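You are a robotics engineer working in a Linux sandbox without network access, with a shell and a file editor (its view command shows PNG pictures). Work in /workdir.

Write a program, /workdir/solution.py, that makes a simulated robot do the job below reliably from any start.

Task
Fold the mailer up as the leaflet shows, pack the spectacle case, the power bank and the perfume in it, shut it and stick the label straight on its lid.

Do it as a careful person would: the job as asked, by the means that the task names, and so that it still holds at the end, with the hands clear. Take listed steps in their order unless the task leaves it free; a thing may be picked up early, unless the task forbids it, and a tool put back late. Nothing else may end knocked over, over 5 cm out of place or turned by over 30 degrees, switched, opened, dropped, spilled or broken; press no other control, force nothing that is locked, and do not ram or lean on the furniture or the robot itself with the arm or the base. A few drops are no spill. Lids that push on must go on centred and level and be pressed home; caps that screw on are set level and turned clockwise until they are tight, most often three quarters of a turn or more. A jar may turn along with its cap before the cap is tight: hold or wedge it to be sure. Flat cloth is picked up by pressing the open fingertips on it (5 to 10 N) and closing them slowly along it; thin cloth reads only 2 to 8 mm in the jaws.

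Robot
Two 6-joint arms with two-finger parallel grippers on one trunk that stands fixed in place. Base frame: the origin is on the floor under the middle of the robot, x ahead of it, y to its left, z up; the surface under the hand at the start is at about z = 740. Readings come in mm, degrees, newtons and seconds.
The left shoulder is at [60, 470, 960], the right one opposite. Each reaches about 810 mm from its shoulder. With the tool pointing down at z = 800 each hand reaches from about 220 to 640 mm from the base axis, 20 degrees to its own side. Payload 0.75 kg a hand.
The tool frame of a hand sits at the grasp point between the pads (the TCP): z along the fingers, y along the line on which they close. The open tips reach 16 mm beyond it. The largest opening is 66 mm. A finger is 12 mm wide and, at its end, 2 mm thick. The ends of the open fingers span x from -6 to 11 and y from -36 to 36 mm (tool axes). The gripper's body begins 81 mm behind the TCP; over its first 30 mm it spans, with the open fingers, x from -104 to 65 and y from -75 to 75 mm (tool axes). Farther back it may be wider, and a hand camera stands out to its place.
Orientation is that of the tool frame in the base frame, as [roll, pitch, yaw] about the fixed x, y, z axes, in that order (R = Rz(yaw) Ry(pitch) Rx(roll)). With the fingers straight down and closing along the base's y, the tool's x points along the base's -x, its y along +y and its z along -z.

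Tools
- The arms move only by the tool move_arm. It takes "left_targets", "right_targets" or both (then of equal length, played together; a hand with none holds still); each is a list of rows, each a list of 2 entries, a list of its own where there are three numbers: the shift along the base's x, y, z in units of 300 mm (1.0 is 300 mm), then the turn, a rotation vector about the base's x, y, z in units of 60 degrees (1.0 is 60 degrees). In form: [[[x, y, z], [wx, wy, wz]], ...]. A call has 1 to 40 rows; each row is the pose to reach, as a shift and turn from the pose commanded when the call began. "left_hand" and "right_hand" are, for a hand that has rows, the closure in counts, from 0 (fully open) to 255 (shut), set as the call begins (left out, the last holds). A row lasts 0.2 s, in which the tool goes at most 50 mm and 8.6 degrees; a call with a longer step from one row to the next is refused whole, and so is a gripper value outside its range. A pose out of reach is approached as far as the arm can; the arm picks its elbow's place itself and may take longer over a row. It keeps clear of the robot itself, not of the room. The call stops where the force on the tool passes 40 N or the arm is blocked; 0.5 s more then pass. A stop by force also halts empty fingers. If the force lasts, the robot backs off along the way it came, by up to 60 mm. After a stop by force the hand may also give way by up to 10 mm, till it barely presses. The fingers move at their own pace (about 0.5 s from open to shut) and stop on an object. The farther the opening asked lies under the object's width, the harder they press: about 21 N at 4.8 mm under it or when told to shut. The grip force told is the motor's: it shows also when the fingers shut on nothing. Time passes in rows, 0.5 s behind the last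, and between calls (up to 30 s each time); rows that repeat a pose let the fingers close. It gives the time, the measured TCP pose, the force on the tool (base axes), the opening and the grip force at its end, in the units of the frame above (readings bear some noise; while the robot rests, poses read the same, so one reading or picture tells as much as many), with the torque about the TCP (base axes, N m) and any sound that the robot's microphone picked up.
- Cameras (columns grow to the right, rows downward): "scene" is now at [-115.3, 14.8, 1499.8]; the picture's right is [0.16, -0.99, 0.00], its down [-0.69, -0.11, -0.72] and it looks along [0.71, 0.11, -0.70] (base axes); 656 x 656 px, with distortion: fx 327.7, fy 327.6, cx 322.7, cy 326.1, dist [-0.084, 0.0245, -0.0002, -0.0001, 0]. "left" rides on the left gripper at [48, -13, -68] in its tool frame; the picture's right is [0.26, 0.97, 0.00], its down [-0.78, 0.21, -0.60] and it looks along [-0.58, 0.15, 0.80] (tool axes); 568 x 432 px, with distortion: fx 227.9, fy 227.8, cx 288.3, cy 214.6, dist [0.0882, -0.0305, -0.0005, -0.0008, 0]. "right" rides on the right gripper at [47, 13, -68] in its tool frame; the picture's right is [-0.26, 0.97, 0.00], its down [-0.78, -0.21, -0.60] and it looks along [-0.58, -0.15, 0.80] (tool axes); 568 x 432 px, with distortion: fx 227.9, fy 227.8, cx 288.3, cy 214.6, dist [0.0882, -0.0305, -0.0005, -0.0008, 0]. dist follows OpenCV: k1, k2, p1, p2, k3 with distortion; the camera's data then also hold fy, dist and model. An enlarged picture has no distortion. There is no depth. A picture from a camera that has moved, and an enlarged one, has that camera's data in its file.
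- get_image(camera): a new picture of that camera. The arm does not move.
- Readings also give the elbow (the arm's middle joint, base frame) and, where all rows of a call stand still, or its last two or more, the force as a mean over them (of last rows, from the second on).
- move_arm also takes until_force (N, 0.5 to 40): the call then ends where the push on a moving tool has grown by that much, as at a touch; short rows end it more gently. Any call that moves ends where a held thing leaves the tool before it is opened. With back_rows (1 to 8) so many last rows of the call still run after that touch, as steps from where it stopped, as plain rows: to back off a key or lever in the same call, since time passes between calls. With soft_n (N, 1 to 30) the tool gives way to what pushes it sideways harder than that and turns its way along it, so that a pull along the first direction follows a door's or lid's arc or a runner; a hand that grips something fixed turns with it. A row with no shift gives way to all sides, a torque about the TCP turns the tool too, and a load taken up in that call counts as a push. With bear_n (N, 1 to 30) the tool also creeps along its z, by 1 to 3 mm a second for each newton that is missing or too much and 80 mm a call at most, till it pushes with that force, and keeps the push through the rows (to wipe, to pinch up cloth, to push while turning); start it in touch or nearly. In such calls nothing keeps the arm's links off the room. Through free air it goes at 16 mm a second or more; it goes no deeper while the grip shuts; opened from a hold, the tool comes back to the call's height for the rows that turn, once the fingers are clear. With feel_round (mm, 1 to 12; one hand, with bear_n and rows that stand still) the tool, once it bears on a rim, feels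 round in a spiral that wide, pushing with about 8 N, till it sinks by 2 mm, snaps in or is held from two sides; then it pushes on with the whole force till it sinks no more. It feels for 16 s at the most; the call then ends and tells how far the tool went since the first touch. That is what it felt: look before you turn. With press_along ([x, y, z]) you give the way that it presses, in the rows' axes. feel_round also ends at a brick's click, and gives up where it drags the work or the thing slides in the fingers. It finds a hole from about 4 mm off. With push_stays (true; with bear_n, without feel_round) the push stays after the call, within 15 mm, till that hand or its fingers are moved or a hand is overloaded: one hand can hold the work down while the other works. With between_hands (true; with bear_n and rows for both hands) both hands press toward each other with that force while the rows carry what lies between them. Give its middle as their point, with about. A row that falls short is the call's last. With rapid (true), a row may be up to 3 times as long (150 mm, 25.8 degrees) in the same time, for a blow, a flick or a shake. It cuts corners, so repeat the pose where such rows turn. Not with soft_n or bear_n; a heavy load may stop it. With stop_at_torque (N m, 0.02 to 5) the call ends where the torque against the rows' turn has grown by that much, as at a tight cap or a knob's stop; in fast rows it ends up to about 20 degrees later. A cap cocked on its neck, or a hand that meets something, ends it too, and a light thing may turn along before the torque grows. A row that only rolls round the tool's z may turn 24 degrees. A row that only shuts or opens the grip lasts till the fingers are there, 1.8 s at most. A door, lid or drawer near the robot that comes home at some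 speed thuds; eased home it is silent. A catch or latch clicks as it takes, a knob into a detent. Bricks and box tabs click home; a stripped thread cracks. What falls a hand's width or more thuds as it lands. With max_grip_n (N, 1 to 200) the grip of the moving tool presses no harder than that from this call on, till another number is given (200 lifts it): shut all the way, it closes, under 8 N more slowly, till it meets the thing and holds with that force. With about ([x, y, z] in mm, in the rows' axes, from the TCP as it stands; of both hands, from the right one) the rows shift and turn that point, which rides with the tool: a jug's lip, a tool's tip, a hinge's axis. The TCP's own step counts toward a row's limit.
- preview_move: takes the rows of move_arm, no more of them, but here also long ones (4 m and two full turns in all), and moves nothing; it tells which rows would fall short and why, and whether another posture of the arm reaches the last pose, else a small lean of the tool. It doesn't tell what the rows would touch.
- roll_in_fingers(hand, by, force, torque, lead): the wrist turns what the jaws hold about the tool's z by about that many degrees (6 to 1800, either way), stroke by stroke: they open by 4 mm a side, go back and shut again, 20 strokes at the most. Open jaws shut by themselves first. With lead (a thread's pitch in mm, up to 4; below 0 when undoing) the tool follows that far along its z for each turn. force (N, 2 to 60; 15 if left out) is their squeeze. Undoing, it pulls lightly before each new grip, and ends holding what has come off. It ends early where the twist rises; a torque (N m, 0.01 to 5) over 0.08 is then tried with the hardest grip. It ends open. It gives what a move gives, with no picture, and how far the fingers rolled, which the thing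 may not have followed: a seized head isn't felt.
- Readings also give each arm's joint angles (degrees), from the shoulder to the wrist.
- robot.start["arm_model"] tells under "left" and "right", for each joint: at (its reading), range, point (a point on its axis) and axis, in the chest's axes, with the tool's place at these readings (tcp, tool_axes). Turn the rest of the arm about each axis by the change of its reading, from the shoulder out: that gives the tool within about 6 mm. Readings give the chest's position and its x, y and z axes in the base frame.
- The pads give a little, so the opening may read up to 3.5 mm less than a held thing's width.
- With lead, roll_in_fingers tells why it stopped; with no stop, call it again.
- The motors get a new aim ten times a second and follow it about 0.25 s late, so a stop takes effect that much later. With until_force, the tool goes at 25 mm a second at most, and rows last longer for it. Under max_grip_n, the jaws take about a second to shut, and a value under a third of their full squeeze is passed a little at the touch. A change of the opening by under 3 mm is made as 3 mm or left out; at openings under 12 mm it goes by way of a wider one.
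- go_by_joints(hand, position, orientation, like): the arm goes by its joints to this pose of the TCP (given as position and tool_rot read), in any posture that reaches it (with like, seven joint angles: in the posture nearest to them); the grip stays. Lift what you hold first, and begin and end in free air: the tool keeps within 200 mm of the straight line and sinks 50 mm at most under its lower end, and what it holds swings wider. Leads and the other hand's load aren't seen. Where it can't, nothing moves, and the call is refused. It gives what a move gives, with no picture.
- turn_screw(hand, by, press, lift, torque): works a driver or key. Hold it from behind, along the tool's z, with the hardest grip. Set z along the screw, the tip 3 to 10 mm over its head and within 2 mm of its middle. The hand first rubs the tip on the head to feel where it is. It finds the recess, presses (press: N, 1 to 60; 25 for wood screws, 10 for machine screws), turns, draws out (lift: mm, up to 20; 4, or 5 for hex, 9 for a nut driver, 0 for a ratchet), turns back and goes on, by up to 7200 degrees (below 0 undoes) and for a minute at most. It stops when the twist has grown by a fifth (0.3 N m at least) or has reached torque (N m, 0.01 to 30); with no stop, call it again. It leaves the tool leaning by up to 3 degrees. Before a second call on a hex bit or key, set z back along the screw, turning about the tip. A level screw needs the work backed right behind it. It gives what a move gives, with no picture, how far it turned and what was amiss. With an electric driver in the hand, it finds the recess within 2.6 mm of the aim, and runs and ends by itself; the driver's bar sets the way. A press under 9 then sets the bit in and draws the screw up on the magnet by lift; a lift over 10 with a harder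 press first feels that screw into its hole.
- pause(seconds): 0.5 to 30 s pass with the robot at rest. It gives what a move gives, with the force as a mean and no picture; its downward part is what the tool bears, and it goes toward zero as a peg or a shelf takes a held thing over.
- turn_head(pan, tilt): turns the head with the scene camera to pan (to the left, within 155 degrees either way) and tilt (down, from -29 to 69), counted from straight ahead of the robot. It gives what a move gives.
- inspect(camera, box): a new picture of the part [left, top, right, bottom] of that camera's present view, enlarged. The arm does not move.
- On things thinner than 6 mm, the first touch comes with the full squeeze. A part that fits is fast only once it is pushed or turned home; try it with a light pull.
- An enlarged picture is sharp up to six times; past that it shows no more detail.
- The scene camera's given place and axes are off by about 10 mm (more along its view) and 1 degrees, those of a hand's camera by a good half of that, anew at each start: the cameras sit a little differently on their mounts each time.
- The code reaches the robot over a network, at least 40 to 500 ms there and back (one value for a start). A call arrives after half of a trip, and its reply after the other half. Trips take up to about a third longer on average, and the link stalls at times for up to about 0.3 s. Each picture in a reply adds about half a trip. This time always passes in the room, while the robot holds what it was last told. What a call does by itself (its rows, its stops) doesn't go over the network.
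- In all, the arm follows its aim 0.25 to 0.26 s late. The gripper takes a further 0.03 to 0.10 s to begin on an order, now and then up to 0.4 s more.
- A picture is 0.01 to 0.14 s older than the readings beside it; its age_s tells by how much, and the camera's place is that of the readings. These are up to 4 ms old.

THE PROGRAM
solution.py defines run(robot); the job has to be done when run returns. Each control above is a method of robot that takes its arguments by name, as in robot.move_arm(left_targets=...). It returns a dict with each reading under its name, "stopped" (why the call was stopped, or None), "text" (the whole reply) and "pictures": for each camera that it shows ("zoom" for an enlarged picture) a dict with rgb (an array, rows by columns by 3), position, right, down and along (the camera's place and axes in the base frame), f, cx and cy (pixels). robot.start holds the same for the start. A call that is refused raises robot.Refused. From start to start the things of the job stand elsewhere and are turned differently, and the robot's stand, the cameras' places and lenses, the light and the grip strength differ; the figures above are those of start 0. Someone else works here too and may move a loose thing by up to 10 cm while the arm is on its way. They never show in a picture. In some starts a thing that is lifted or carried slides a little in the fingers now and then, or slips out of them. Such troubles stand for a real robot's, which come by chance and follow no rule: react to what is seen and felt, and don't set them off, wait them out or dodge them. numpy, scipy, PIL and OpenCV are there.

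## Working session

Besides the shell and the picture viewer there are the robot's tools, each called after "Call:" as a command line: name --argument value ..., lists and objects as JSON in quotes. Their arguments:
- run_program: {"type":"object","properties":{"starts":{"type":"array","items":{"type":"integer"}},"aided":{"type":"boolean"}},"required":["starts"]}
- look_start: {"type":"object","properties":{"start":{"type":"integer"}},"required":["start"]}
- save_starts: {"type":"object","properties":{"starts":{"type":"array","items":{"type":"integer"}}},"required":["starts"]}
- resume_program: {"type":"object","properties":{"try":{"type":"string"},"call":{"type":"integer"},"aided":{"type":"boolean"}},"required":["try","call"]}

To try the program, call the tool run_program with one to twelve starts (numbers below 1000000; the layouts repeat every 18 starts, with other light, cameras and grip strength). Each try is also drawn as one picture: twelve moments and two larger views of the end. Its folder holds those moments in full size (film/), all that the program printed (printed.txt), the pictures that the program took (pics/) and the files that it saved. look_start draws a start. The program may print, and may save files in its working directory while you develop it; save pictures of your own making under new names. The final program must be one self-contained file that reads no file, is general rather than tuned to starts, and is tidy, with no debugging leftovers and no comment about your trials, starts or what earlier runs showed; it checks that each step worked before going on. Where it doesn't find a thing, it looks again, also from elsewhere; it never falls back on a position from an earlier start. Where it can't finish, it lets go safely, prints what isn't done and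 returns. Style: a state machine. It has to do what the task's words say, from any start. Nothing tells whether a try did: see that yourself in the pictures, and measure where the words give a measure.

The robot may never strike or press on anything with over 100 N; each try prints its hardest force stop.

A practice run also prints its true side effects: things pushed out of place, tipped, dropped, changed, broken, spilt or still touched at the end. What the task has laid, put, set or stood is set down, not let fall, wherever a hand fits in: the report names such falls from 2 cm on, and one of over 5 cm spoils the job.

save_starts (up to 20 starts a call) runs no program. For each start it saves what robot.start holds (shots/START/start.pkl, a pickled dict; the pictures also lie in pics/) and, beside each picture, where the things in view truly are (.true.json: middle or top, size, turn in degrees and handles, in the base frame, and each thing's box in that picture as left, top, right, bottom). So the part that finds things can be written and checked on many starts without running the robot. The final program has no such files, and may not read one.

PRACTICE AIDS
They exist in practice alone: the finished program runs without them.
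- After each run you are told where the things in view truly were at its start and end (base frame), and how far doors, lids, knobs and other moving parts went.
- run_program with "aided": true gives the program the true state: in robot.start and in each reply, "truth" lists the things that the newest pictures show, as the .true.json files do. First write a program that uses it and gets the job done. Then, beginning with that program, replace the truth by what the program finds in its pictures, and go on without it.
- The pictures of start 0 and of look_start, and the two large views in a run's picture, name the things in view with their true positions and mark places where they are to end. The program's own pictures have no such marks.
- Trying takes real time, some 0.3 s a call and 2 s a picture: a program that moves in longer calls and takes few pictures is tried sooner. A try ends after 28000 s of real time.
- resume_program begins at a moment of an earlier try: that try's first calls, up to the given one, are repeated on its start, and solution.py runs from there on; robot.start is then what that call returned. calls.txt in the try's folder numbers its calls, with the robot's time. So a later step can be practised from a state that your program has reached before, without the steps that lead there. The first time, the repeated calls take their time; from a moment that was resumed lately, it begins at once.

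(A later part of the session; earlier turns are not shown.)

```bash
cd /workdir/dev && cat job.py && cat hand.py
```

```text
# ---------------------------------------------------------------- the state machine

# Where the mailer is to stand for each stage (x, y, turn), and the zones round it (x from, x to, y from, y to, in its
# axes) that its flaps and the hands then need.
FLAPS, WALLS = (-56, 56, -228, 228), (-62, 70, -105, 105)
STANDS = {"back wall": ((315, 0, 20), (FLAPS, (59, 295, -140, 140))),
          "front wall": ((414, 10, -2), (FLAPS, (-110, 80, -240, 0))),
          "left side": ((390, -5, -16), (FLAPS, (-30, 60, 0, 275))),
          "right flap": ((390, 125, 16), (WALLS, (-20, 70, -344, 0))),
          "right roll": ((390, 75, 16), (WALLS, (-90, 20, -285, 0))),
          "packing": ((380, 20, 0), (WALLS,))}

# What a state does; and after trouble: the creases to look at, the part that a hand keeps hold of lest the mailer tip
# over, and the state in which to go on, if another.
State = namedtuple("State", "action creases held fallback", defaults=[None, None, None])


class Job(Labeller):
    """Each state does one step and checks it. After trouble the hands withdraw and the step is tried anew."""

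    def __init__(self, robot):
        super().__init__(robot)
        self.stands = {}

    def do_plan(self):
        """Chooses places for the mailer that keep clear of the goods and the label's feeder."""
        edge = np.array([(a, b, 0) for t in np.linspace(-0.5, 0.5, 15) for s in (-0.5, 0.5) for a, b in ((t, s), (s, t))])
        things = np.vstack([self.seek_good(good).at(edge * good.size) for good in GOODS]
                           + [self.seek_label().at(edge * [120, 118, 0] + [51, 0, 0])])
        self.park(*HANDS)

        def clearance(place, zones):
            x, y, _ = place.local(things).T
            return min(np.max([x0 - x, x - x1, y0 - y, y - y1], 0).min() for x0, x1, y0, y1 in zones)

        for stage, (usual, zones) in STANDS.items():
            places = [Place(*usual).changed((0, y, 0)) for y in sorted(range(-40, 61, 5), key=abs)]
            self.stands[stage] = max(places, key=lambda place: min(15, clearance(place, zones)))
            say('   stand', stage, self.stands[stage].origin, clearance(self.stands[stage], zones))

    def bring_blank(self, stage, *creases):
        """Drags the blank till it lies near its place."""
        for _ in range(3):
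            if self.box.near(self.stands[stage], 14, 4):
                return
            self.drag(self.stands[stage])
            self.see(*creases)
        require(self.box.near(self.stands[stage], 30, 8), "the mailer does not slide")

    def bring_box(self, hand, grip, stage, force, *creases):
        """Slides the mailer to its place by the hand that pinches it."""
        self.carry(hand, grip, self.stands[stage], force)
        self.see(*creases)
        require(self.box.near(self.stands[stage], 25, 7), "the mailer does not slide")

    def do_lid_edge(self):
        for _ in range(5):
            self.bring_blank("back wall", "lid")
            if self.angles["lid"] + self.angles["back"] >= 2.5:
                return
            self.lift_lid()
            self.see("lid")
        require(self.angles["lid"] >= 2.5, "the lid has fallen back flat")

    def do_back_wall(self):
        self.raise_back_wall()
        self.clear()
        self.expect({"back": (26, 70)})

    def do_front_edge(self):
        self.bring_blank("front wall", "back")
        for _ in range(4):
            if self.angles["front"] >= 9:
                return
            self.lift_front_wall()
            self.see("front", "back")
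        require(self.angles["front"] >= 6, "the front wall has fallen back flat")

    def do_front_wall(self):
        self.raise_front_wall()
        self.clear()
        self.angles.update({f"{side} front ear": -41.0 for side in HANDS})
        self.expect({"front": (77, 104)}, "back", "left front ear", "right front ear")

    def do_front_ear(self, side):
        hand, holder = self.pair(side)
        self.take_front_wall(holder)
        for gap in (15, 11, 7):
            self.fold_front_ear(hand, gap)
            self.expect({f"{side} front ear": (66, 108)}, "back")
            if self.angles[f"{side} front ear"] >= 86:
                return

    def do_back_ear(self, side):
        hand, holder = self.pair(side)
        self.take_front_wall(holder)
        self.fold_back_ear(hand, self.angles["back"])
        self.expect({f"{side} back ear": (68, 108)}, "back")

    def do_left_flap(self):
        holder, hinge, (point, R) = self.right, Crease((59, 45, 0), (-1, 0, 0), 0), self.wall_grip()

        def change_hold():
            self.leave_front_wall(holder)
            self.angles.update({"left outer": 90.0, "left top": 80.0})
            self.see("back")
            self.take_back_ear(holder)

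        self.take_front_wall(holder)
        self.bring_box(holder, (point, R), "left side", 14, "back")
        self.raise_side(self.left, holder, (point, R), (hinge.carry(16, point), hinge.turn(16) @ R), 8, change_hold)
        self.expect({"left outer": (30, 70), "left top": (24, 70)})

    def do_left_roll(self):
        holder, heard = self.right, self.rig.clicks
        self.take_back_ear(holder)
        self.seat_back_ear(holder)
        self.straighten_lid(self.left)
        self.draw_back_wall(holder, 68)
        self.roll_side(self.left, partial(self.right_back_wall, holder))
        self.latch(self.left, heard)
        self.leave_back_ear(holder)
        self.rolled("left")

    def do_right_flap(self):
        holder, hinge, (point, R) = self.left, Crease((0, 99.4, 0), (0, -1, 0), 0), self.roll_grip()
        self.take_roll(holder)
        self.bring_box(holder, (point, R), "right flap", 10, "back", "lid")
        self.raise_side(self.right, holder, (point, R), (hinge.carry(7, vec(*point)), self.roll_grip(10)[1]), 19, lambda: None)
        self.expect({"right outer": (30, 70), "right top": (24, 70)})

    def do_right_roll(self):
        heard = self.rig.clicks
        self.take_roll(self.left)
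        self.bring_box(self.left, self.roll_grip(), "right roll", 14, "right outer", "right top")
        self.roll_side(self.right, lambda: None)
        self.latch(self.right, heard)
        self.leave_roll(self.right)
        self.rolled("right")

    def rolled(self, side):
        self.angles.update({"front": 90.0, "back": 90.0, f"{side} front ear": 90.0, f"{side} back ear": 90.0,
                            f"{side} outer": 90.0, f"{side} top": 85.0, f"{side} inner": 95.0})

    def do_place(self):
        self.take_roll(self.left)
        self.carry(self.left, self.roll_grip(), self.stands["packing"], 4)
        self.leave_roll(self.left)
        self.clear()
        self.expect({"left outer": (80, 100), "right outer": (80, 100)}, "lid")
        self.park(*HANDS)

    def do_pack(self, good):
        put = self.take_good(good)
        self.put_good(good, put)
        for _ in range(2):
            aside = self.check_packed(good)
            say('   aside', aside)
            if abs(aside) + good.size[0] / 2 < 78 or good is not GOODS[-1]:
                return
            self.shift_packed(good, put, aside)

    def do_wing(self, side):
        hand, holder = self.pair(side)
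        self.fold_wing(hand, holder, self.angles["lid"])
        self.clear()
        self.expect({f"{side} wing": (78, 108)}, "lid")

    def do_tuck(self):
        self.hold_rim(self.right)
        self.crease_tuck(self.left, self.angles["lid"])
        self.expect({"tuck": (28, 62)}, "lid")

    def do_shut(self):
        self.hold_rim(self.right)
        self.steer_tuck(self.left, self.angles["lid"], self.angles["tuck"])
        self.right.let_go(130)
        self.holding["right"] = None
        self.clear()
        self.check_shut()

    def do_peel(self):
        self.park(*HANDS)
        self.peel_label()

    def do_lay(self):
        self.lay_label(*self.aim_label())

    def do_press(self):
        self.press_label()
        self.park(*HANDS)
        self.check_label()

    def pair(self, side):
        """The hand on a side and the other one."""
        return self.hands[::SIDE[side]]

    def withdraw(self, keep=(), held=None):
        """Lets go of everything, but for what the hands to keep are carrying and a part that is to stay held, and takes
        the hands off the mailer."""
        self.rig.take(self.robot.pause(seconds=1.5))
        if self.arms["left"].gap < 12:
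            self.taken.pop("left", None)
        hands = [hand for hand in self.hands if not held or self.holding[hand.name] != held]
        for hand in hands:
            (p, R), name = hand.arm.pose(), hand.name
            hand.arm.trim = np.zeros(3)
            self.rig.go(name, (p, R))
            if name in self.taken:
                hand.rise(150, step=12)
                if name not in keep:
                    self.put_back(name)
            elif p[2] < TABLE + 150:
                self.rig.grip(name, min(OPEN, hand.arm.gap + 20), max_grip_n=200)
                self.rig.go(name, (p - R[:, 2] * 30 + UP * 20, R), step=12)
                hand.rise(150, step=20)
            self.holding[name] = None
            self.rig.jump(name, hand.arm.aim)
        if self.box:
            self.clear(*[hand for hand in hands if hand.name not in self.taken])

    def recover(self, state):
        self.withdraw(["right"], state.held)
        if state.creases is not None:
            self.see(*state.creases)

    def states(self):
        """The states by name, in their order."""
        ears = (("front", self.do_front_ear), ("back", self.do_back_ear))
        return {
            "find the mailer": State(self.survey),
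            "calibrate": State(self.calibrate, fallback="find the mailer"),
            "find the other things": State(self.do_plan),
            "lift the lid": State(self.do_lid_edge, ["lid"]),
            "raise the back wall": State(self.do_back_wall, ["back", "lid"], fallback="lift the lid"),
            "lift the front wall": State(self.do_front_edge, ["front", "back"]),
            "raise the front wall": State(self.do_front_wall, ["front", "back"], fallback="lift the front wall"),
            **{f"fold the {side} {end} ear": State(partial(action, side), ["back", f"{side} {end} ear"], "front")
               for side in HANDS[::-1] for end, action in ears},
            "raise the left flap": State(self.do_left_flap, ["back", "left outer", "left top"], "front"),
            "roll the left wall": State(self.do_left_roll, ["back", "left outer", "left top", "left inner"], "ear"),
            "raise the right flap": State(self.do_right_flap, ["right outer", "right top"]),
            "roll the right wall": State(self.do_right_roll, ["right outer", "right top", "right inner"]),
            "place the mailer": State(self.do_place, ["lid"]),
            **{f"pack the {good.name}": State(partial(self.do_pack, good), ["lid"]) for good in GOODS},
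            **{f"fold the {side} wing": State(partial(self.do_wing, side), ["lid", f"{side} wing"]) for side in HANDS},
            "fold the tuck": State(self.do_tuck, ["lid", "tuck"]),
            "shut the lid": State(self.do_shut, ["lid", "tuck"]),
            "peel the label": State(self.do_peel, []),
            "lay the label": State(self.do_lay),
            "press the label on": State(self.do_press),
        }

    def run(self, step="find the mailer"):
        states, troubles, recovering = self.states(), Counter(), False
        order = [*states, "done"]
        while step != "done":
            try:
                if recovering:
                    self.recover(states[step])
                    step, recovering = states[step].fallback or step, False
                else:
                    self.enter(step)
                    states[step].action()
                    step = order[order.index(step) + 1]
            except (Trouble, self.robot.Refused) as trouble:
                say(f"TROUBLE {step}: {trouble}")
                self.mark('trouble', self.left)
                troubles[step] += 1
                recovering = True
                if troubles[step] >= TRIES:
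                    with suppress(Trouble, self.robot.Refused):
                        self.withdraw()
                    print(f"Stopped, as {trouble}. Not done: " + ", ".join(order[order.index(step):-1]) + ".")
                    return
        print("The mailer is folded, packed, shut and labelled.")


# ---------------------------------------------------------------- a hand at the mailer

FINGER = vec(0, 34, 16)     # the tip of the open gripper's working finger


class Hand:
    """A hand at work on the mailer. It is told everything in the mailer's axes, as if it were the left hand."""

    def __init__(self, job, name):
        self.job, self.name, self.rig, self.arm = job, name, job.rig, job.rig.arms[name]
        self.mirror = MIRROR[name]

    def pose(self, point, R, offset=TIP):
        m, box = self.mirror, self.job.box
        return pose_at(box.at(m * point), box.R @ (m[:, None] * R * m), m * offset)

    def where(self, offset=TIP):
        return self.mirror * self.job.box.local(self.arm.point(self.mirror * offset))

    def miss(self):
        return self.mirror * (self.rig.miss(self.name) @ self.job.box.R)

    def go(self, *stops, offset=TIP, push=(0, 0, 0), braced=0.0, grip=None, **options):
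        """Leads a point of the tool through stops, each a place and the tool's axes. With braced, the other hand
        pushes back with that share of the level push."""
        paths = {self.name: [self.pose(*stop, offset) for stop in stops]}
        pushes = {self.name: self.job.box.way(self.mirror * np.atleast_2d(push))}
        if braced:
            other = self.rig.arms[OTHER[self.name]]
            paths[other.hand] = [other.aim]
            pushes[other.hand] = pushes[self.name] * vec(-braced, -braced, 0) + UP * other.push[2]
        self.rig.move(paths, pivot=self.mirror * offset, push=pushes, grip=None if grip is None else {self.name: grip},
                      **options)

    def travel(self, *stops, offset=TIP, **options):
        """Goes by the joints to the first stop and straight on through the others."""
        poses = [self.pose(*stop, offset) for stop in stops]
        self.rig.go(self.name, *self.rig.by_joints(self.name, poses[0]), *poses[1:], **options)

    def settle(self, offset=TIP):
        self.rig.settle(self.name, self.mirror * offset)

    def rise(self, height, **options):
        self.arm.trim = np.zeros(3)
        self.rig.shift(self.name, UP * max(0.0, TABLE + height - self.arm.aim[0][2]), **options)

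    def hold(self, x, y, R, z=CARD + 1, force=12.0, grip=SHUT):
        """Presses the fingertips on the card."""
        self.travel(((x, y, z + 80), R), ((x, y, z + 7), R), grip=grip)
        self.go(((x, y, z), R), step=4)
        self.go(((x, y, z), R), push=(0, 0, -force))

    def let_go(self, height=90.0):
        self.rig.shift(self.name, UP * 6, step=6)
        self.rise(height)
```

```bash
cd /workdir/dev && cat label.py && cat shut.py && cat job0.py
```

```text
# ---------------------------------------------------------------- the label

FEEDER_TOP = TABLE + 75.3
LID_TOP = RIM + CARD / 2
STRIP = 100 / 3                 # the label bends across its length, at about each third
LABEL_EDGES = edges_of([[(-33, 0), (-33, 50), (33, 50), (33, 0)]], 0, 3)
LABEL_SPOT = vec(0, -15, LID_TOP)
RAILING = -680                  # how far to the right a hand may go


def paper_steps(view, point):
    """A search for the steps from white paper near a point, with its print wiped out, to anything less blue."""
    size = int(3 * view.focal[0] / np.linalg.norm(point - view.pose[0])) * 2 + 1
    blue, free = np.sqrt(cv2.morphologyEx(view.smooth[..., 2], cv2.MORPH_CLOSE, np.ones((size, size), np.uint8)) / 255), open_view(view)

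    def seek(_, u, n, reach):
        found, height = steps_across(blue, u, n, reach, free)
        return found, height > 0.025

    return seek


def find_label(view):
    """How well a label on its dark feeder agrees with the picture at best (up to 1), and its rough place there."""
    step, half = 3.0, 54
    grid = level_grid((20, -760), (880, 60), FEEDER_TOP, step)
    light = np.clip(view.sample(balanced(view).mean(-1), grid), 0.45, 0.75)
    pale = np.where(view.sample(open_view(view).astype(np.float32), grid) > 0.5, (light - 0.6) / 0.15, 0).astype(np.float32)
    best = 0.0, None
    for angle in range(-180, 180, 4):
        x, y, _ = np.moveaxis(level_grid((-half * step,) * 2, (half * step + 1,) * 2, 0, step) @ Rz(angle), -1, 0)
        label, top = (np.abs(x) < 33) & (np.abs(y) < 50), (np.abs(x - 57) < 51) & (np.abs(y) < 59)
        round_it = (np.abs(x - 90) < 50) & (np.abs(y) < 85) & ~top
        parts = ((label, 0.35), (top & (x > 34), -0.3), (top & ~label & (x < 34), -0.15), (round_it, 0.2))
        score = cv2.matchTemplate(pale, sum(part * weight / part.sum() for part, weight in parts).astype(np.float32), cv2.TM_CCORR)
        row, column = np.unravel_index(np.argmax(score), score.shape)
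        if score[row, column] > best[0]:
            best = score[row, column], Place(*grid[row + half, column + half, :2], angle, FEEDER_TOP)
    return best


class LabelGrip:
    """A pinch of one end of the label. The fingers lie in that end's plane, slanted from the label's short way."""

    def __init__(self, end, slant, side):
        self.end, self.hinge = end, Crease((-22, end * STRIP / 2, 0), (0, end, 0), 0)
        self.tip = self.hinge.point(0, 21.5)
        self.R = axes(Rz(-end * slant)[:, 0], UP * side)

    def pose(self, place, bend, by=(0, 0, 0)):
        """The hand's pose for a label that lies at a place with the pinched end bent up, shifted in the label's axes."""
        return pose_at(place.at(self.hinge.carry(bend, self.tip) + by), place.R @ self.hinge.turn(bend) @ self.R)

    def hanging(self, pose, values):
        """The label's edges in a hand at this pose, by its slip (x, y, turn), its twist and the droop of its free thirds."""
        edges = LABEL_EDGES
        for y, droop in ((-STRIP / 2, 3 + values[5]), (STRIP / 2, 10 + values[4])):
            hinge = Crease((0, self.end * y, 0), (0, -self.end, 0), 0)
            edges = np.where(self.end * LABEL_EDGES[:1, :, 1:2] < y, hinge.carry(-droop, edges), edges)
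        local = Place(*values[:3], 0).at((edges - self.tip) @ Ry(values[3]).T)
        return pose[0] + (TIP + local @ self.R) @ pose[1].T

    def slipped(self, values):
        """Takes note of how the label has slipped between the fingers."""
        back = Rz(-values[2])
        self.tip, self.R = self.tip - back @ vec(values[0], values[1], 0), back @ self.R


class Labeller(Shutter):
    """Peels the label off its feeder with the right hand and sticks it on the lid."""

    def __init__(self, robot):
        super().__init__(robot)
        self.pinch = None

    def seek_label(self):
        for view in self.views("right", vec(400, -350, FEEDER_TOP), 270):
            score, place = find_label(view)
            say('   label', view.hand, round(score, 2), place and place.origin, place and place.angle)
            if score > 0.65:
                return fit_place(view, place, LABEL_EDGES, (8, 5, 3), paper_steps(view, place.origin))[0]
        raise Trouble("the label is not in sight")

    def label_goal(self, grip):
        return Place(*self.box.at(LABEL_SPOT)[:2], self.box.angle + 90 * (1 + grip.end), TABLE + LID_TOP)

    def plan_peel(self, place):
        """The best pinch of the label, and the angle to which it bends the label's end."""
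        arm, best = self.arms["right"], (-np.inf, None)
        for end, slant, side, bend in product((-1, 1), (90, 70, 110, 50), (1, -1), (15, 22, 30, 40, 50)):
            grip = LabelGrip(end, slant, side)
            p, R = grip.pose(place, bend)
            low = p - R[:, 2] * 15 - UP * 10 * np.sin(np.radians(bend)), R
            poses = [low, (p, R), (p + UP * 100, R)] + [grip.pose(self.label_goal(grip), 30, by) for by in (0 * UP, vec(0, end * 60, 100))]
            room = min(arm.room(*pose) for pose in poses)
            score = min(room, 22) - 0.4 * bend - 0.1 * abs(slant - 90) - 20 * (end > 0) + (R[:, 0] @ place.R[:, 0] > 0)
            if room > 5 and min(map(off_platform, poses)) > 5 and (low[0] + HAND_CORNERS @ R.T)[:, 1].min() > RAILING:
                best = max(best, (score, (grip, bend)), key=lambda pair: pair[0])
        if best[1] is None:
            raise Trouble("no pinch reaches the label")
        return best[1]

    def peel_label(self):
        """Closes in on the label by the hand's camera, pinches one end and peels it off toward the other."""
        rig, place = self.rig, self.seek_label()
        grip, bend = self.plan_peel(place)
        say('   plan', grip.end, bend, grip.R[:, 2], grip.R[:, 1], self.arms['right'].readings_for(*grip.pose(place, bend)))
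        p, R = grip.pose(place, bend)
        above = p - R[:, 2] * 25 + UP * 55 + R[:, 0] * (20 if R[:, 0] @ place.R[:, 0] > 0 else -25)
        rig.go("right", *rig.over("right", (above, R), FEEDER_TOP + 110), (above, R), grip=OPEN)
        before = place
        view = rig.look("right")
        place, share = fit_place(view, place, LABEL_EDGES, (16, 10, 5, 3), paper_steps(view, place.origin), vec(20, 20, 8, 5))
        say('   fit', round(share, 2), place.origin - before.origin, place.angle - before.angle)
        if share < 0.4:
            raise Trouble("the label is not where it was")
        normal, gap = grip.hinge.turn(bend) @ UP, 16 + 0.45 * bend

        def under(angle, opening, below=0.0, back=0.0):
            """The pose in which the lower finger carries the label's edge at this angle."""
            edge = grip.hinge.point(angle, STRIP) - grip.hinge.point(bend, STRIP)
            return grip.pose(place, bend, edge + normal * (opening / 2 - below) - grip.hinge.turn(bend) @ grip.R[:, 2] * back)

        start = under(0, gap, 6, 28)
        rig.go("right", (start[0] + UP * 45, start[1]), start, grip=gap)
        rig.settle("right")
        rig.go("right", under(0, gap, 6), step=8)
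        rig.settle("right")
        self.mark('round', self.right)
        rig.go("right", *[under(angle, gap) for angle in arc(0, bend, 10)], step=5)
        self.mark('bent', self.right)
        rig.go("right", under(bend, 12), grip=12)
        rig.go("right", under(bend, -3), grip=SHUT, rest=3)
        self.mark('pinched', self.right)
        for inward, up in ((1, 6), (4, 14), (7, 22), (10, 32)):
            rig.go("right", grip.pose(place, bend, (0, -grip.end * inward, up)), step=4)
            self.mark('peel', self.right)
            if np.linalg.norm(self.right.arm.force) > 17:
                raise Trouble("the label does not come off")
        self.pinch, self.taken["right"] = grip, grip.pose(place, bend)
        rig.shift("right", UP * 80, step=20)
        self.mark('peeled', self.right)

    def aim_label(self):
        """Holds the label over its place and measures how it sits in the fingers. Gives its twist and its droops."""
        rig, grip, goal = self.rig, self.pinch, self.label_goal(self.pinch)
        for _ in range(3):
            pose = grip.pose(goal, 30, (0, -grip.end * 15, 68))
            rig.go("right", *rig.over("right", pose, self.right.arm.aim[0][2]), pose, step=25, rest=3)
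            view, held = rig.look("scene", goal.at(0, 0, 40), 130), self.right.arm.pose()
            values, _, agree = fit_outline(view, lambda v: view.project(grip.hanging(held, v)), vec(1, 1, 1.5, 2, 2, 1),
                                           (24, 14, 8, 4, 3), paper_steps(view, held[0]))
            say('   hang', values, round(agree.mean(), 2))
            if agree.mean() < 0.4:
                raise Trouble("the label is not in the hand")
            grip.slipped(values)
            if abs(values[2]) < 1.5:
                return values[3], (10 + values[4], 3 + values[5])
        raise Trouble("the label does not hold still in the fingers")

    def lay_label(self, twist, droops):
        """Sets the label's far end on the lid and lays the rest down; the left hand holds it while the right lets go.
        The hand makes up for the turn that a twisted label takes as it comes to lie flat."""
        rig, grip = self.rig, self.pinch
        goal = self.label_goal(grip).changed((0, 0, grip.end * np.clip(twist, -10, 10) / 3))
        slopes = np.radians(30 + np.cumsum(droops))

        def laid(share, up=0.0):
            return grip.pose(goal, 30, (0, -grip.end * STRIP * (1 - np.cos(share * slopes)).sum(), STRIP * np.sin(share * slopes).sum() + up))

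        rig.go("right", laid(1, 8), step=10)
        rig.settle("right")
        self.mark('hover', self.right)
        for share in (1, 0.7, 0.4, 0.2, 0.04):
            rig.go("right", laid(share), step=5)
            self.mark(f'lay{share}', self.right)
        R = leaning(-90, 25, 180)
        for y in (18, -10):
            self.left.hold(0, y, R, z=LID_TOP + 1, force=8)
            self.mark('held', self.left)
            if y > 0:
                self.left.let_go(LID_TOP + 30)
        p, S = grip.pose(goal, 30, grip.hinge.turn(30) @ UP * 4)
        rig.go("right", (p, S), grip=14, rest=2)
        del self.taken["right"]
        self.mark('open', self.right)
        for out in (6, 14, 40):
            rig.go("right", (p + goal.way(0, grip.end * out, 0), S), step=5)
            self.mark('out', self.right)
        rig.go("right", (p + goal.way(0, grip.end * 60, 100), S))
        self.left.let_go(LID_TOP + 30)
        self.park("right")
        self.mark('laid', self.left)

    def press_label(self):
        """Dabs the label on, from the end that sticks already to the other."""
        R = leaning(-90, 25, 180)
        for y, x in product((40, 20, 0, -20, -40), (0, -24, 24)):
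            point = LABEL_SPOT + vec(x, y, 0)
            self.left.go((point + UP * 12, R), (point + UP * 4, R), (point, R), (point, R), (point, R), (point + UP * 8, R),
                         push=np.outer((0, 0, -2, -9, -9, 0), UP), step=12)
        self.left.let_go(LID_TOP + 90)
        self.mark('pressed', self.left)

    def check_label(self):
        """Checks by sight that the label lies straight at its place on the shut lid."""
        self.covers["label"] = LABEL_SPOT + CORNERS * [90, 125, 0]
        view, goal = self.see().view, self.label_goal(self.pinch)
        place, share = fit_place(view, goal, LABEL_EDGES, (24, 12, 7), paper_steps(view, goal.origin))
        say('   label at', self.box.local(place.origin), place.angle - goal.angle, round(share, 2))
        require(share > 0.5 and place.near(goal, 20, 5), "the label does not lie straight on the lid")


# ---------------------------------------------------------------- shutting

def tuck(lid_angle, y=0.0):
    return Crease(lid(y).point(lid_angle, 116.5), lid().turn(lid_angle) @ UP, 164, up=lid().turn(lid_angle) @ lid().up)


def wing(lid_angle):
    return Crease(lid(86.5).point(lid_angle, 56), (0, 1, 0), 105, up=lid().turn(lid_angle) @ lid().up)


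class Shutter(Packer):
    """Folds the lid's flaps and shuts it."""

    def fold_wing(self, hand, holder, rest):
        """Leads a wing round with the front finger and squeezes it against the lid."""
        give, heading = curve({0: rest, 15: rest + 7, 60: rest + 7, 120: rest}), curve({20: 18, 110: 0})

        def stop(t):
            return wing(give(t)).point(t, 38, 2), Rz(heading(t)) @ axes(vec(0, -1, -0.42), vec(1, 0, 0))

        upright = Ry(-21) @ axes(-UP, vec(0, -1, 0))
        holder.travel(((-50, 190, 135), upright), ((-35, 60, 135), upright), grip=SHUT)
        holder.hold(-12, 20, upright, z=CARD + 52, force=8)
        self.mark('held', holder)
        start, R = wing(rest).point(-42, 50), stop(0)[1]
        hand.travel((start + vec(10, 70, 30), R), (start, R), offset=INNER, grip=OPEN)
        hand.settle(INNER)
        self.mark('behind', hand, INNER)
        for angles in (arc(-25, 20, 14), arc(30, 50, 14), arc(60, 90, 14), arc(100, 135, 14)):
            hand.go(*map(stop, angles), offset=INNER, step=12, push=[wing(rest).force(t, 36) * (t > -10) for t in angles])
            self.mark('led', hand, INNER)
        pinch, R = wing(rest).point(180, 33, 1.4), stop(180)[1]
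        hand.go((pinch, R), grip=SHUT, rest=3, step=8)
        self.mark('squeezed', hand)
        hand.go((pinch, R), grip=OPEN, rest=1)
        hand.go((pinch + vec(0, 110, 15), R), step=20)
        holder.let_go(130)
        holder.go(((-50, 190, 135), upright))

    def hold_rim(self, hand):
        if self.holding[hand.name] != "rim":
            hand.hold(-5, 95, leaning(-90, 35, 180), z=RIM + 2, force=9)
            self.holding[hand.name] = "rim"

    def crease_tuck(self, hand, rest):
        """Pinches the tuck from the side and turns it forward."""
        def pinch(t, out=0.0):
            crease = tuck(rest + t / 40, 66)
            R = crease.turn(1.05 * t) @ axes(vec(0, -1, 0), crease.up)
            return crease.point(t, 27) - R[:, 2] * out, R

        hand.travel(pinch(0, 90), pinch(0), grip=50)
        hand.settle()
        self.rig.grip(hand.name, SHUT)
        hand.go(*map(pinch, arc(0, 92)), step=14, rest=1)
        self.mark('rolled', hand)
        hand.go(*map(pinch, arc(92, 48, 15)), step=14)
        hand.go(pinch(48), grip=16, rest=1)
        hand.go(pinch(48, 70))

    def steer_tuck(self, hand, rest, bent):
        """With one finger on the tuck and one on the lid, swings the lid down and leads the tuck in behind the front wall."""
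        def astride(lid_angle, angle):
            on_tuck = tuck(lid_angle, -24).point(angle, 37, CARD / 2)
            across = on_tuck - lid(-24).point(lid_angle, 90, CARD / 2)
            pitch, gap = max(-10, np.degrees(np.arctan2(-across[2], -across[0]))), np.linalg.norm(across)
            R = Ry(-pitch) @ Rx(-np.interp(lid_angle + angle, (50, 135), (30, 8))) @ axes(-UP, vec(1, 0, 0))
            return (on_tuck + R[:, 1] * gap / 2, R), gap

        def force(lid_angle, angle):
            crease, on_tuck = tuck(lid_angle), min(3.3 * (angle - bent), 215) / 37
            left = min(20 + 3.5 * (lid_angle - rest), 165) - on_tuck * (37 + 116.5 * np.cos(np.radians(angle)))
            return crease.turn(angle) @ crease.up * on_tuck + crease.up * max(0.0, left) / 90

        (point, R), gap = astride(rest, bent)
        hand.travel((point + vec(0, 170, 50), R), (point + UP * 40, R), (point + UP * 10, R), grip=gap)
        hand.settle()
        self.mark('above', hand)
        more = np.zeros(3)
        for leg in ([(0, bent), (20, bent + 7)], [(32, bent + 11), (42, bent + 15)], [(46, 80)], [(46, 92)], [(46, 104)],
                    [(47, 113)], [(53, 113)], [(59, 112)], [(64, 110)], [(68, 107)], [(71, 104)], [(73, 101)]):
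            leg = [(max(rest, lid_angle), angle) for lid_angle, angle in leg]
            hand.go(*[astride(*at)[0] for at in leg], grip=astride(*leg[-1])[1], step=6, rest=1, braced=0.7,
                    push=[force(*at) + more for at in leg])
            more = np.clip(more + 0.3 * hand.miss(), -6, 6)
            say('   miss', hand.miss(), more)
            self.mark(f'steer{tuple(map(round, leg[-1]))}', hand)
        R, finger = Ry(-8) @ Rx(-12) @ axes(-UP, vec(1, 0, 0)), vec(0, hand.arm.opening / 2, 16)
        hand.go((lid(-24).point(75, 90, CARD / 2), R), offset=finger, push=-4 * UP, step=6, braced=0.7)
        self.mark('turned', hand)
        for angle, down in ((78, 3), (85, 4), (90, 6), (91, 12)):
            hand.go((lid(-24).point(angle, 96, CARD / 2), R), offset=FINGER, grip=OPEN, step=6, push=-down * UP, rest=1)
            self.mark('down', hand, FINGER)
        hand.let_go(130)

    def check_shut(self):
        """Looks along the lid from the side: from above, a lid that has sprung open has the outline of a shut one."""
        self.left.travel(((0, 240, 135), leaning(-90, 50)), grip=OPEN)
        view, shut = self.rig.look("left"), {**self.angles, "lid": 90.0, "tuck": 90.0}
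        card = Evidence(view).votes > 0
        above = cv2.dilate(Shape(self.box, shut).cover(view), np.ones((9, 9))) == 0
        shares = {angle: card[above & (Shape(self.box, {**shut, "lid": angle}).cover(view) > 0)].mean() for angle in (55, 65, 75)}
        say('   lid shares', shares)
        self.clear(self.left)
        self.angles = shut if max(shares.values()) < 0.6 else {**shut, "lid": 50.0, "tuck": 44.0}
        require(self.angles is shut, "the lid has sprung open")
        self.see()


# ---------------------------------------------------------------- the job

# Where each hand looks at the blank from: fingertip x, y, z by the blank's axes; heading, lean and roll of the left hand.
STATIONS = ((70, 90, 170, -60, 10, -90), (40, 120, 130, -90, 40, -90), (-40, 40, 110, -40, 45, -50),
            (130, 60, 120, -130, 40, -130), (20, 20, 100, -90, 25, -150), (-30, 180, 110, -60, 20, -40),
            (150, 10, 110, -70, 35, -80), (0, 200, 100, -100, 45, -110), (-60, 0, 120, -20, 30, -110),
            (60, 100, 80, -80, 5, -30))


class Setup:
    """Finds the blank and learns from it where the hands and the cameras truly are."""

    def __init__(self, robot):
        self.robot, self.rig = robot, Rig(robot)
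        self.arms = self.rig.arms
        self.box, self.angles = None, dict.fromkeys(WHOLE, 0.0)
        self.covers = {}        # the corners, in the mailer's axes, of what lies in it or on it

    def park(self, *hands):
        self.rig.move({hand: self.rig.by_joints(hand, (vec(270, 440 * SIDE[hand], 1040), DOWN)) for hand in hands})

    def views(self, hand, middle, half):
        """Pictures of the table on a hand's side: first the scene camera's, then that hand's from several places."""
        self.park(hand)
        yield self.rig.look("scene", middle, half)
        for x, y in ((270, 440), (250, 270), (360, 400)):
            self.rig.go(hand, *self.rig.by_joints(hand, (vec(x, y * SIDE[hand], 1010), DOWN)))
            yield self.rig.look(hand)

    def survey(self):
        for hand in HANDS:
            self.rig.jump(hand, self.arms[hand].pose())
        self.park(*HANDS)
        for pan, tilt in ((5, 56), (25, 50), (-20, 50)):
            self.rig.take(self.robot.turn_head(pan=pan, tilt=tilt))
            self.box, score = find_blank(self.rig.look("scene"))
            if score > 0.5:
                return
        raise Trouble("the flat mailer is not in sight")

    def stations(self, hand):
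        """The poses from which a hand looks at the blank, each drawn toward its shoulder as far as its reach asks."""
        s, home = SIDE[hand], unit((shoulder(hand) - self.box.origin) * [1, 1, 0])
        for x, y, z, heading, lean, roll in STATIONS:
            p, R = pose_at(self.box.at(x, s * y, z), leaning(s * heading, lean, s * roll))
            far = np.linalg.norm(p - R[:, 2] * HAND_LENGTH - shoulder(hand)) > 480
            poses = [(p + home * by, R) for by in ((0, 30, 60, 90, 120) if far else (0,))]
            yield from [pose for pose in poses if self.arms[hand].room(*pose) >= 8 and off_platform(pose) > 10][:1]

    def calibrate(self):
        rig, rough, sightings = self.rig, self.box, []
        for hand in HANDS:
            arm, own = self.arms[hand], []
            for pose in self.stations(hand):
                before = arm.aim
                try:
                    rig.go(hand, *rig.by_joints(hand, pose))
                except Halt:
                    rig.jump(hand, before)
                    continue
                arm.learn_sag()
                view = rig.look(hand)
                if own:
                    sighting = Sighting(view, self.box, (30, 20, 12, 6, 3, 2) if len(own) < 3 else (12, 6, 3, 2))
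                else:
                    sighting = Sighting(view, find_blank(view)[0] or self.box, (45, 30, 20, 12, 6, 3, 2))
                if sighting.count < 40:
                    continue
                own.append(sighting)
                self.box, misses = adjust_arms(self.arms, sightings + own, self.box, rough)
                arm.aim = arm.pose(arm.aim_q)
            if len(own) < 5:
                raise Trouble(f"the {hand} hand's camera does not see the mailer well")
            sightings += own
            self.park(hand)
        say('cal', misses)
        self.box, misses = adjust_arms(self.arms, [s for s, miss in zip(sightings, misses) if miss < 5], self.box, rough)
        say('cal', misses)
        for arm in self.arms.values():
            arm.aim = arm.pose(arm.aim_q)
        view = rig.look("scene", self.box.at(90, 0, 0), 290)
        seen = find_blank(view)[0]
        require(seen and seen.near(rough, 15, 5), "the mailer has moved")
        pose = self.box.camera_seeing(seen, view.pose)
        view.pose = pose
        by = fit_outline(view, lambda v: view.project(self.box.at(FLAT_EDGES), moved(pose, v)), vec(30, 30, 30, 2, 2, 2),
                         (20, 10, 5, 2))[0]
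        pose = moved(pose, by)
        rig.scene_error = np.r_[pose[0] - view.told[0], rotvec(pose[1] @ view.told[1].T)]
        rig.scene.pose = moved(rig.scene.told, rig.scene_error)
        if np.linalg.norm(rig.scene_error[:3]) > 45 or np.linalg.norm(rig.scene_error[3:]) > 4 or np.median(misses) > 2:
            raise Trouble("the cameras do not agree on where the mailer is")

    def see(self, *creases):
        """Measures where the mailer is and how the named creases stand. Gives what the picture shows."""
        shape = Shape(self.box, self.angles)
        for margin in (50, 150):
            points = shape.points()
            low, high = points.min(0), points.max(0)
            view = self.rig.look("scene", (low + high) / 2, max(180, (high - low).max() / 2) + margin)
            seen = Evidence(view, [self.box.at(corners) for corners in self.covers.values()])
            shape = seen.measure(shape, creases)
            self.seen(shape, creases, seen.misfit(shape))
            if seen.misfit(shape) < 0.1:
                self.box, self.angles = shape.place, shape.angles
                return seen
        raise Trouble("the mailer does not look as it should")

    def expect(self, limits, *creases):
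        """Checks by sight that creases stand within limits, and measures others along with them."""
        self.angles.update({name: np.mean(limit) for name, limit in limits.items()})
        self.see(*creases, *limits)
        for name, (low, high) in limits.items():
            if not low <= self.angles[name] <= high:
                raise Trouble(f"the {name} crease stands at {self.angles[name]:.0f} degrees")
```

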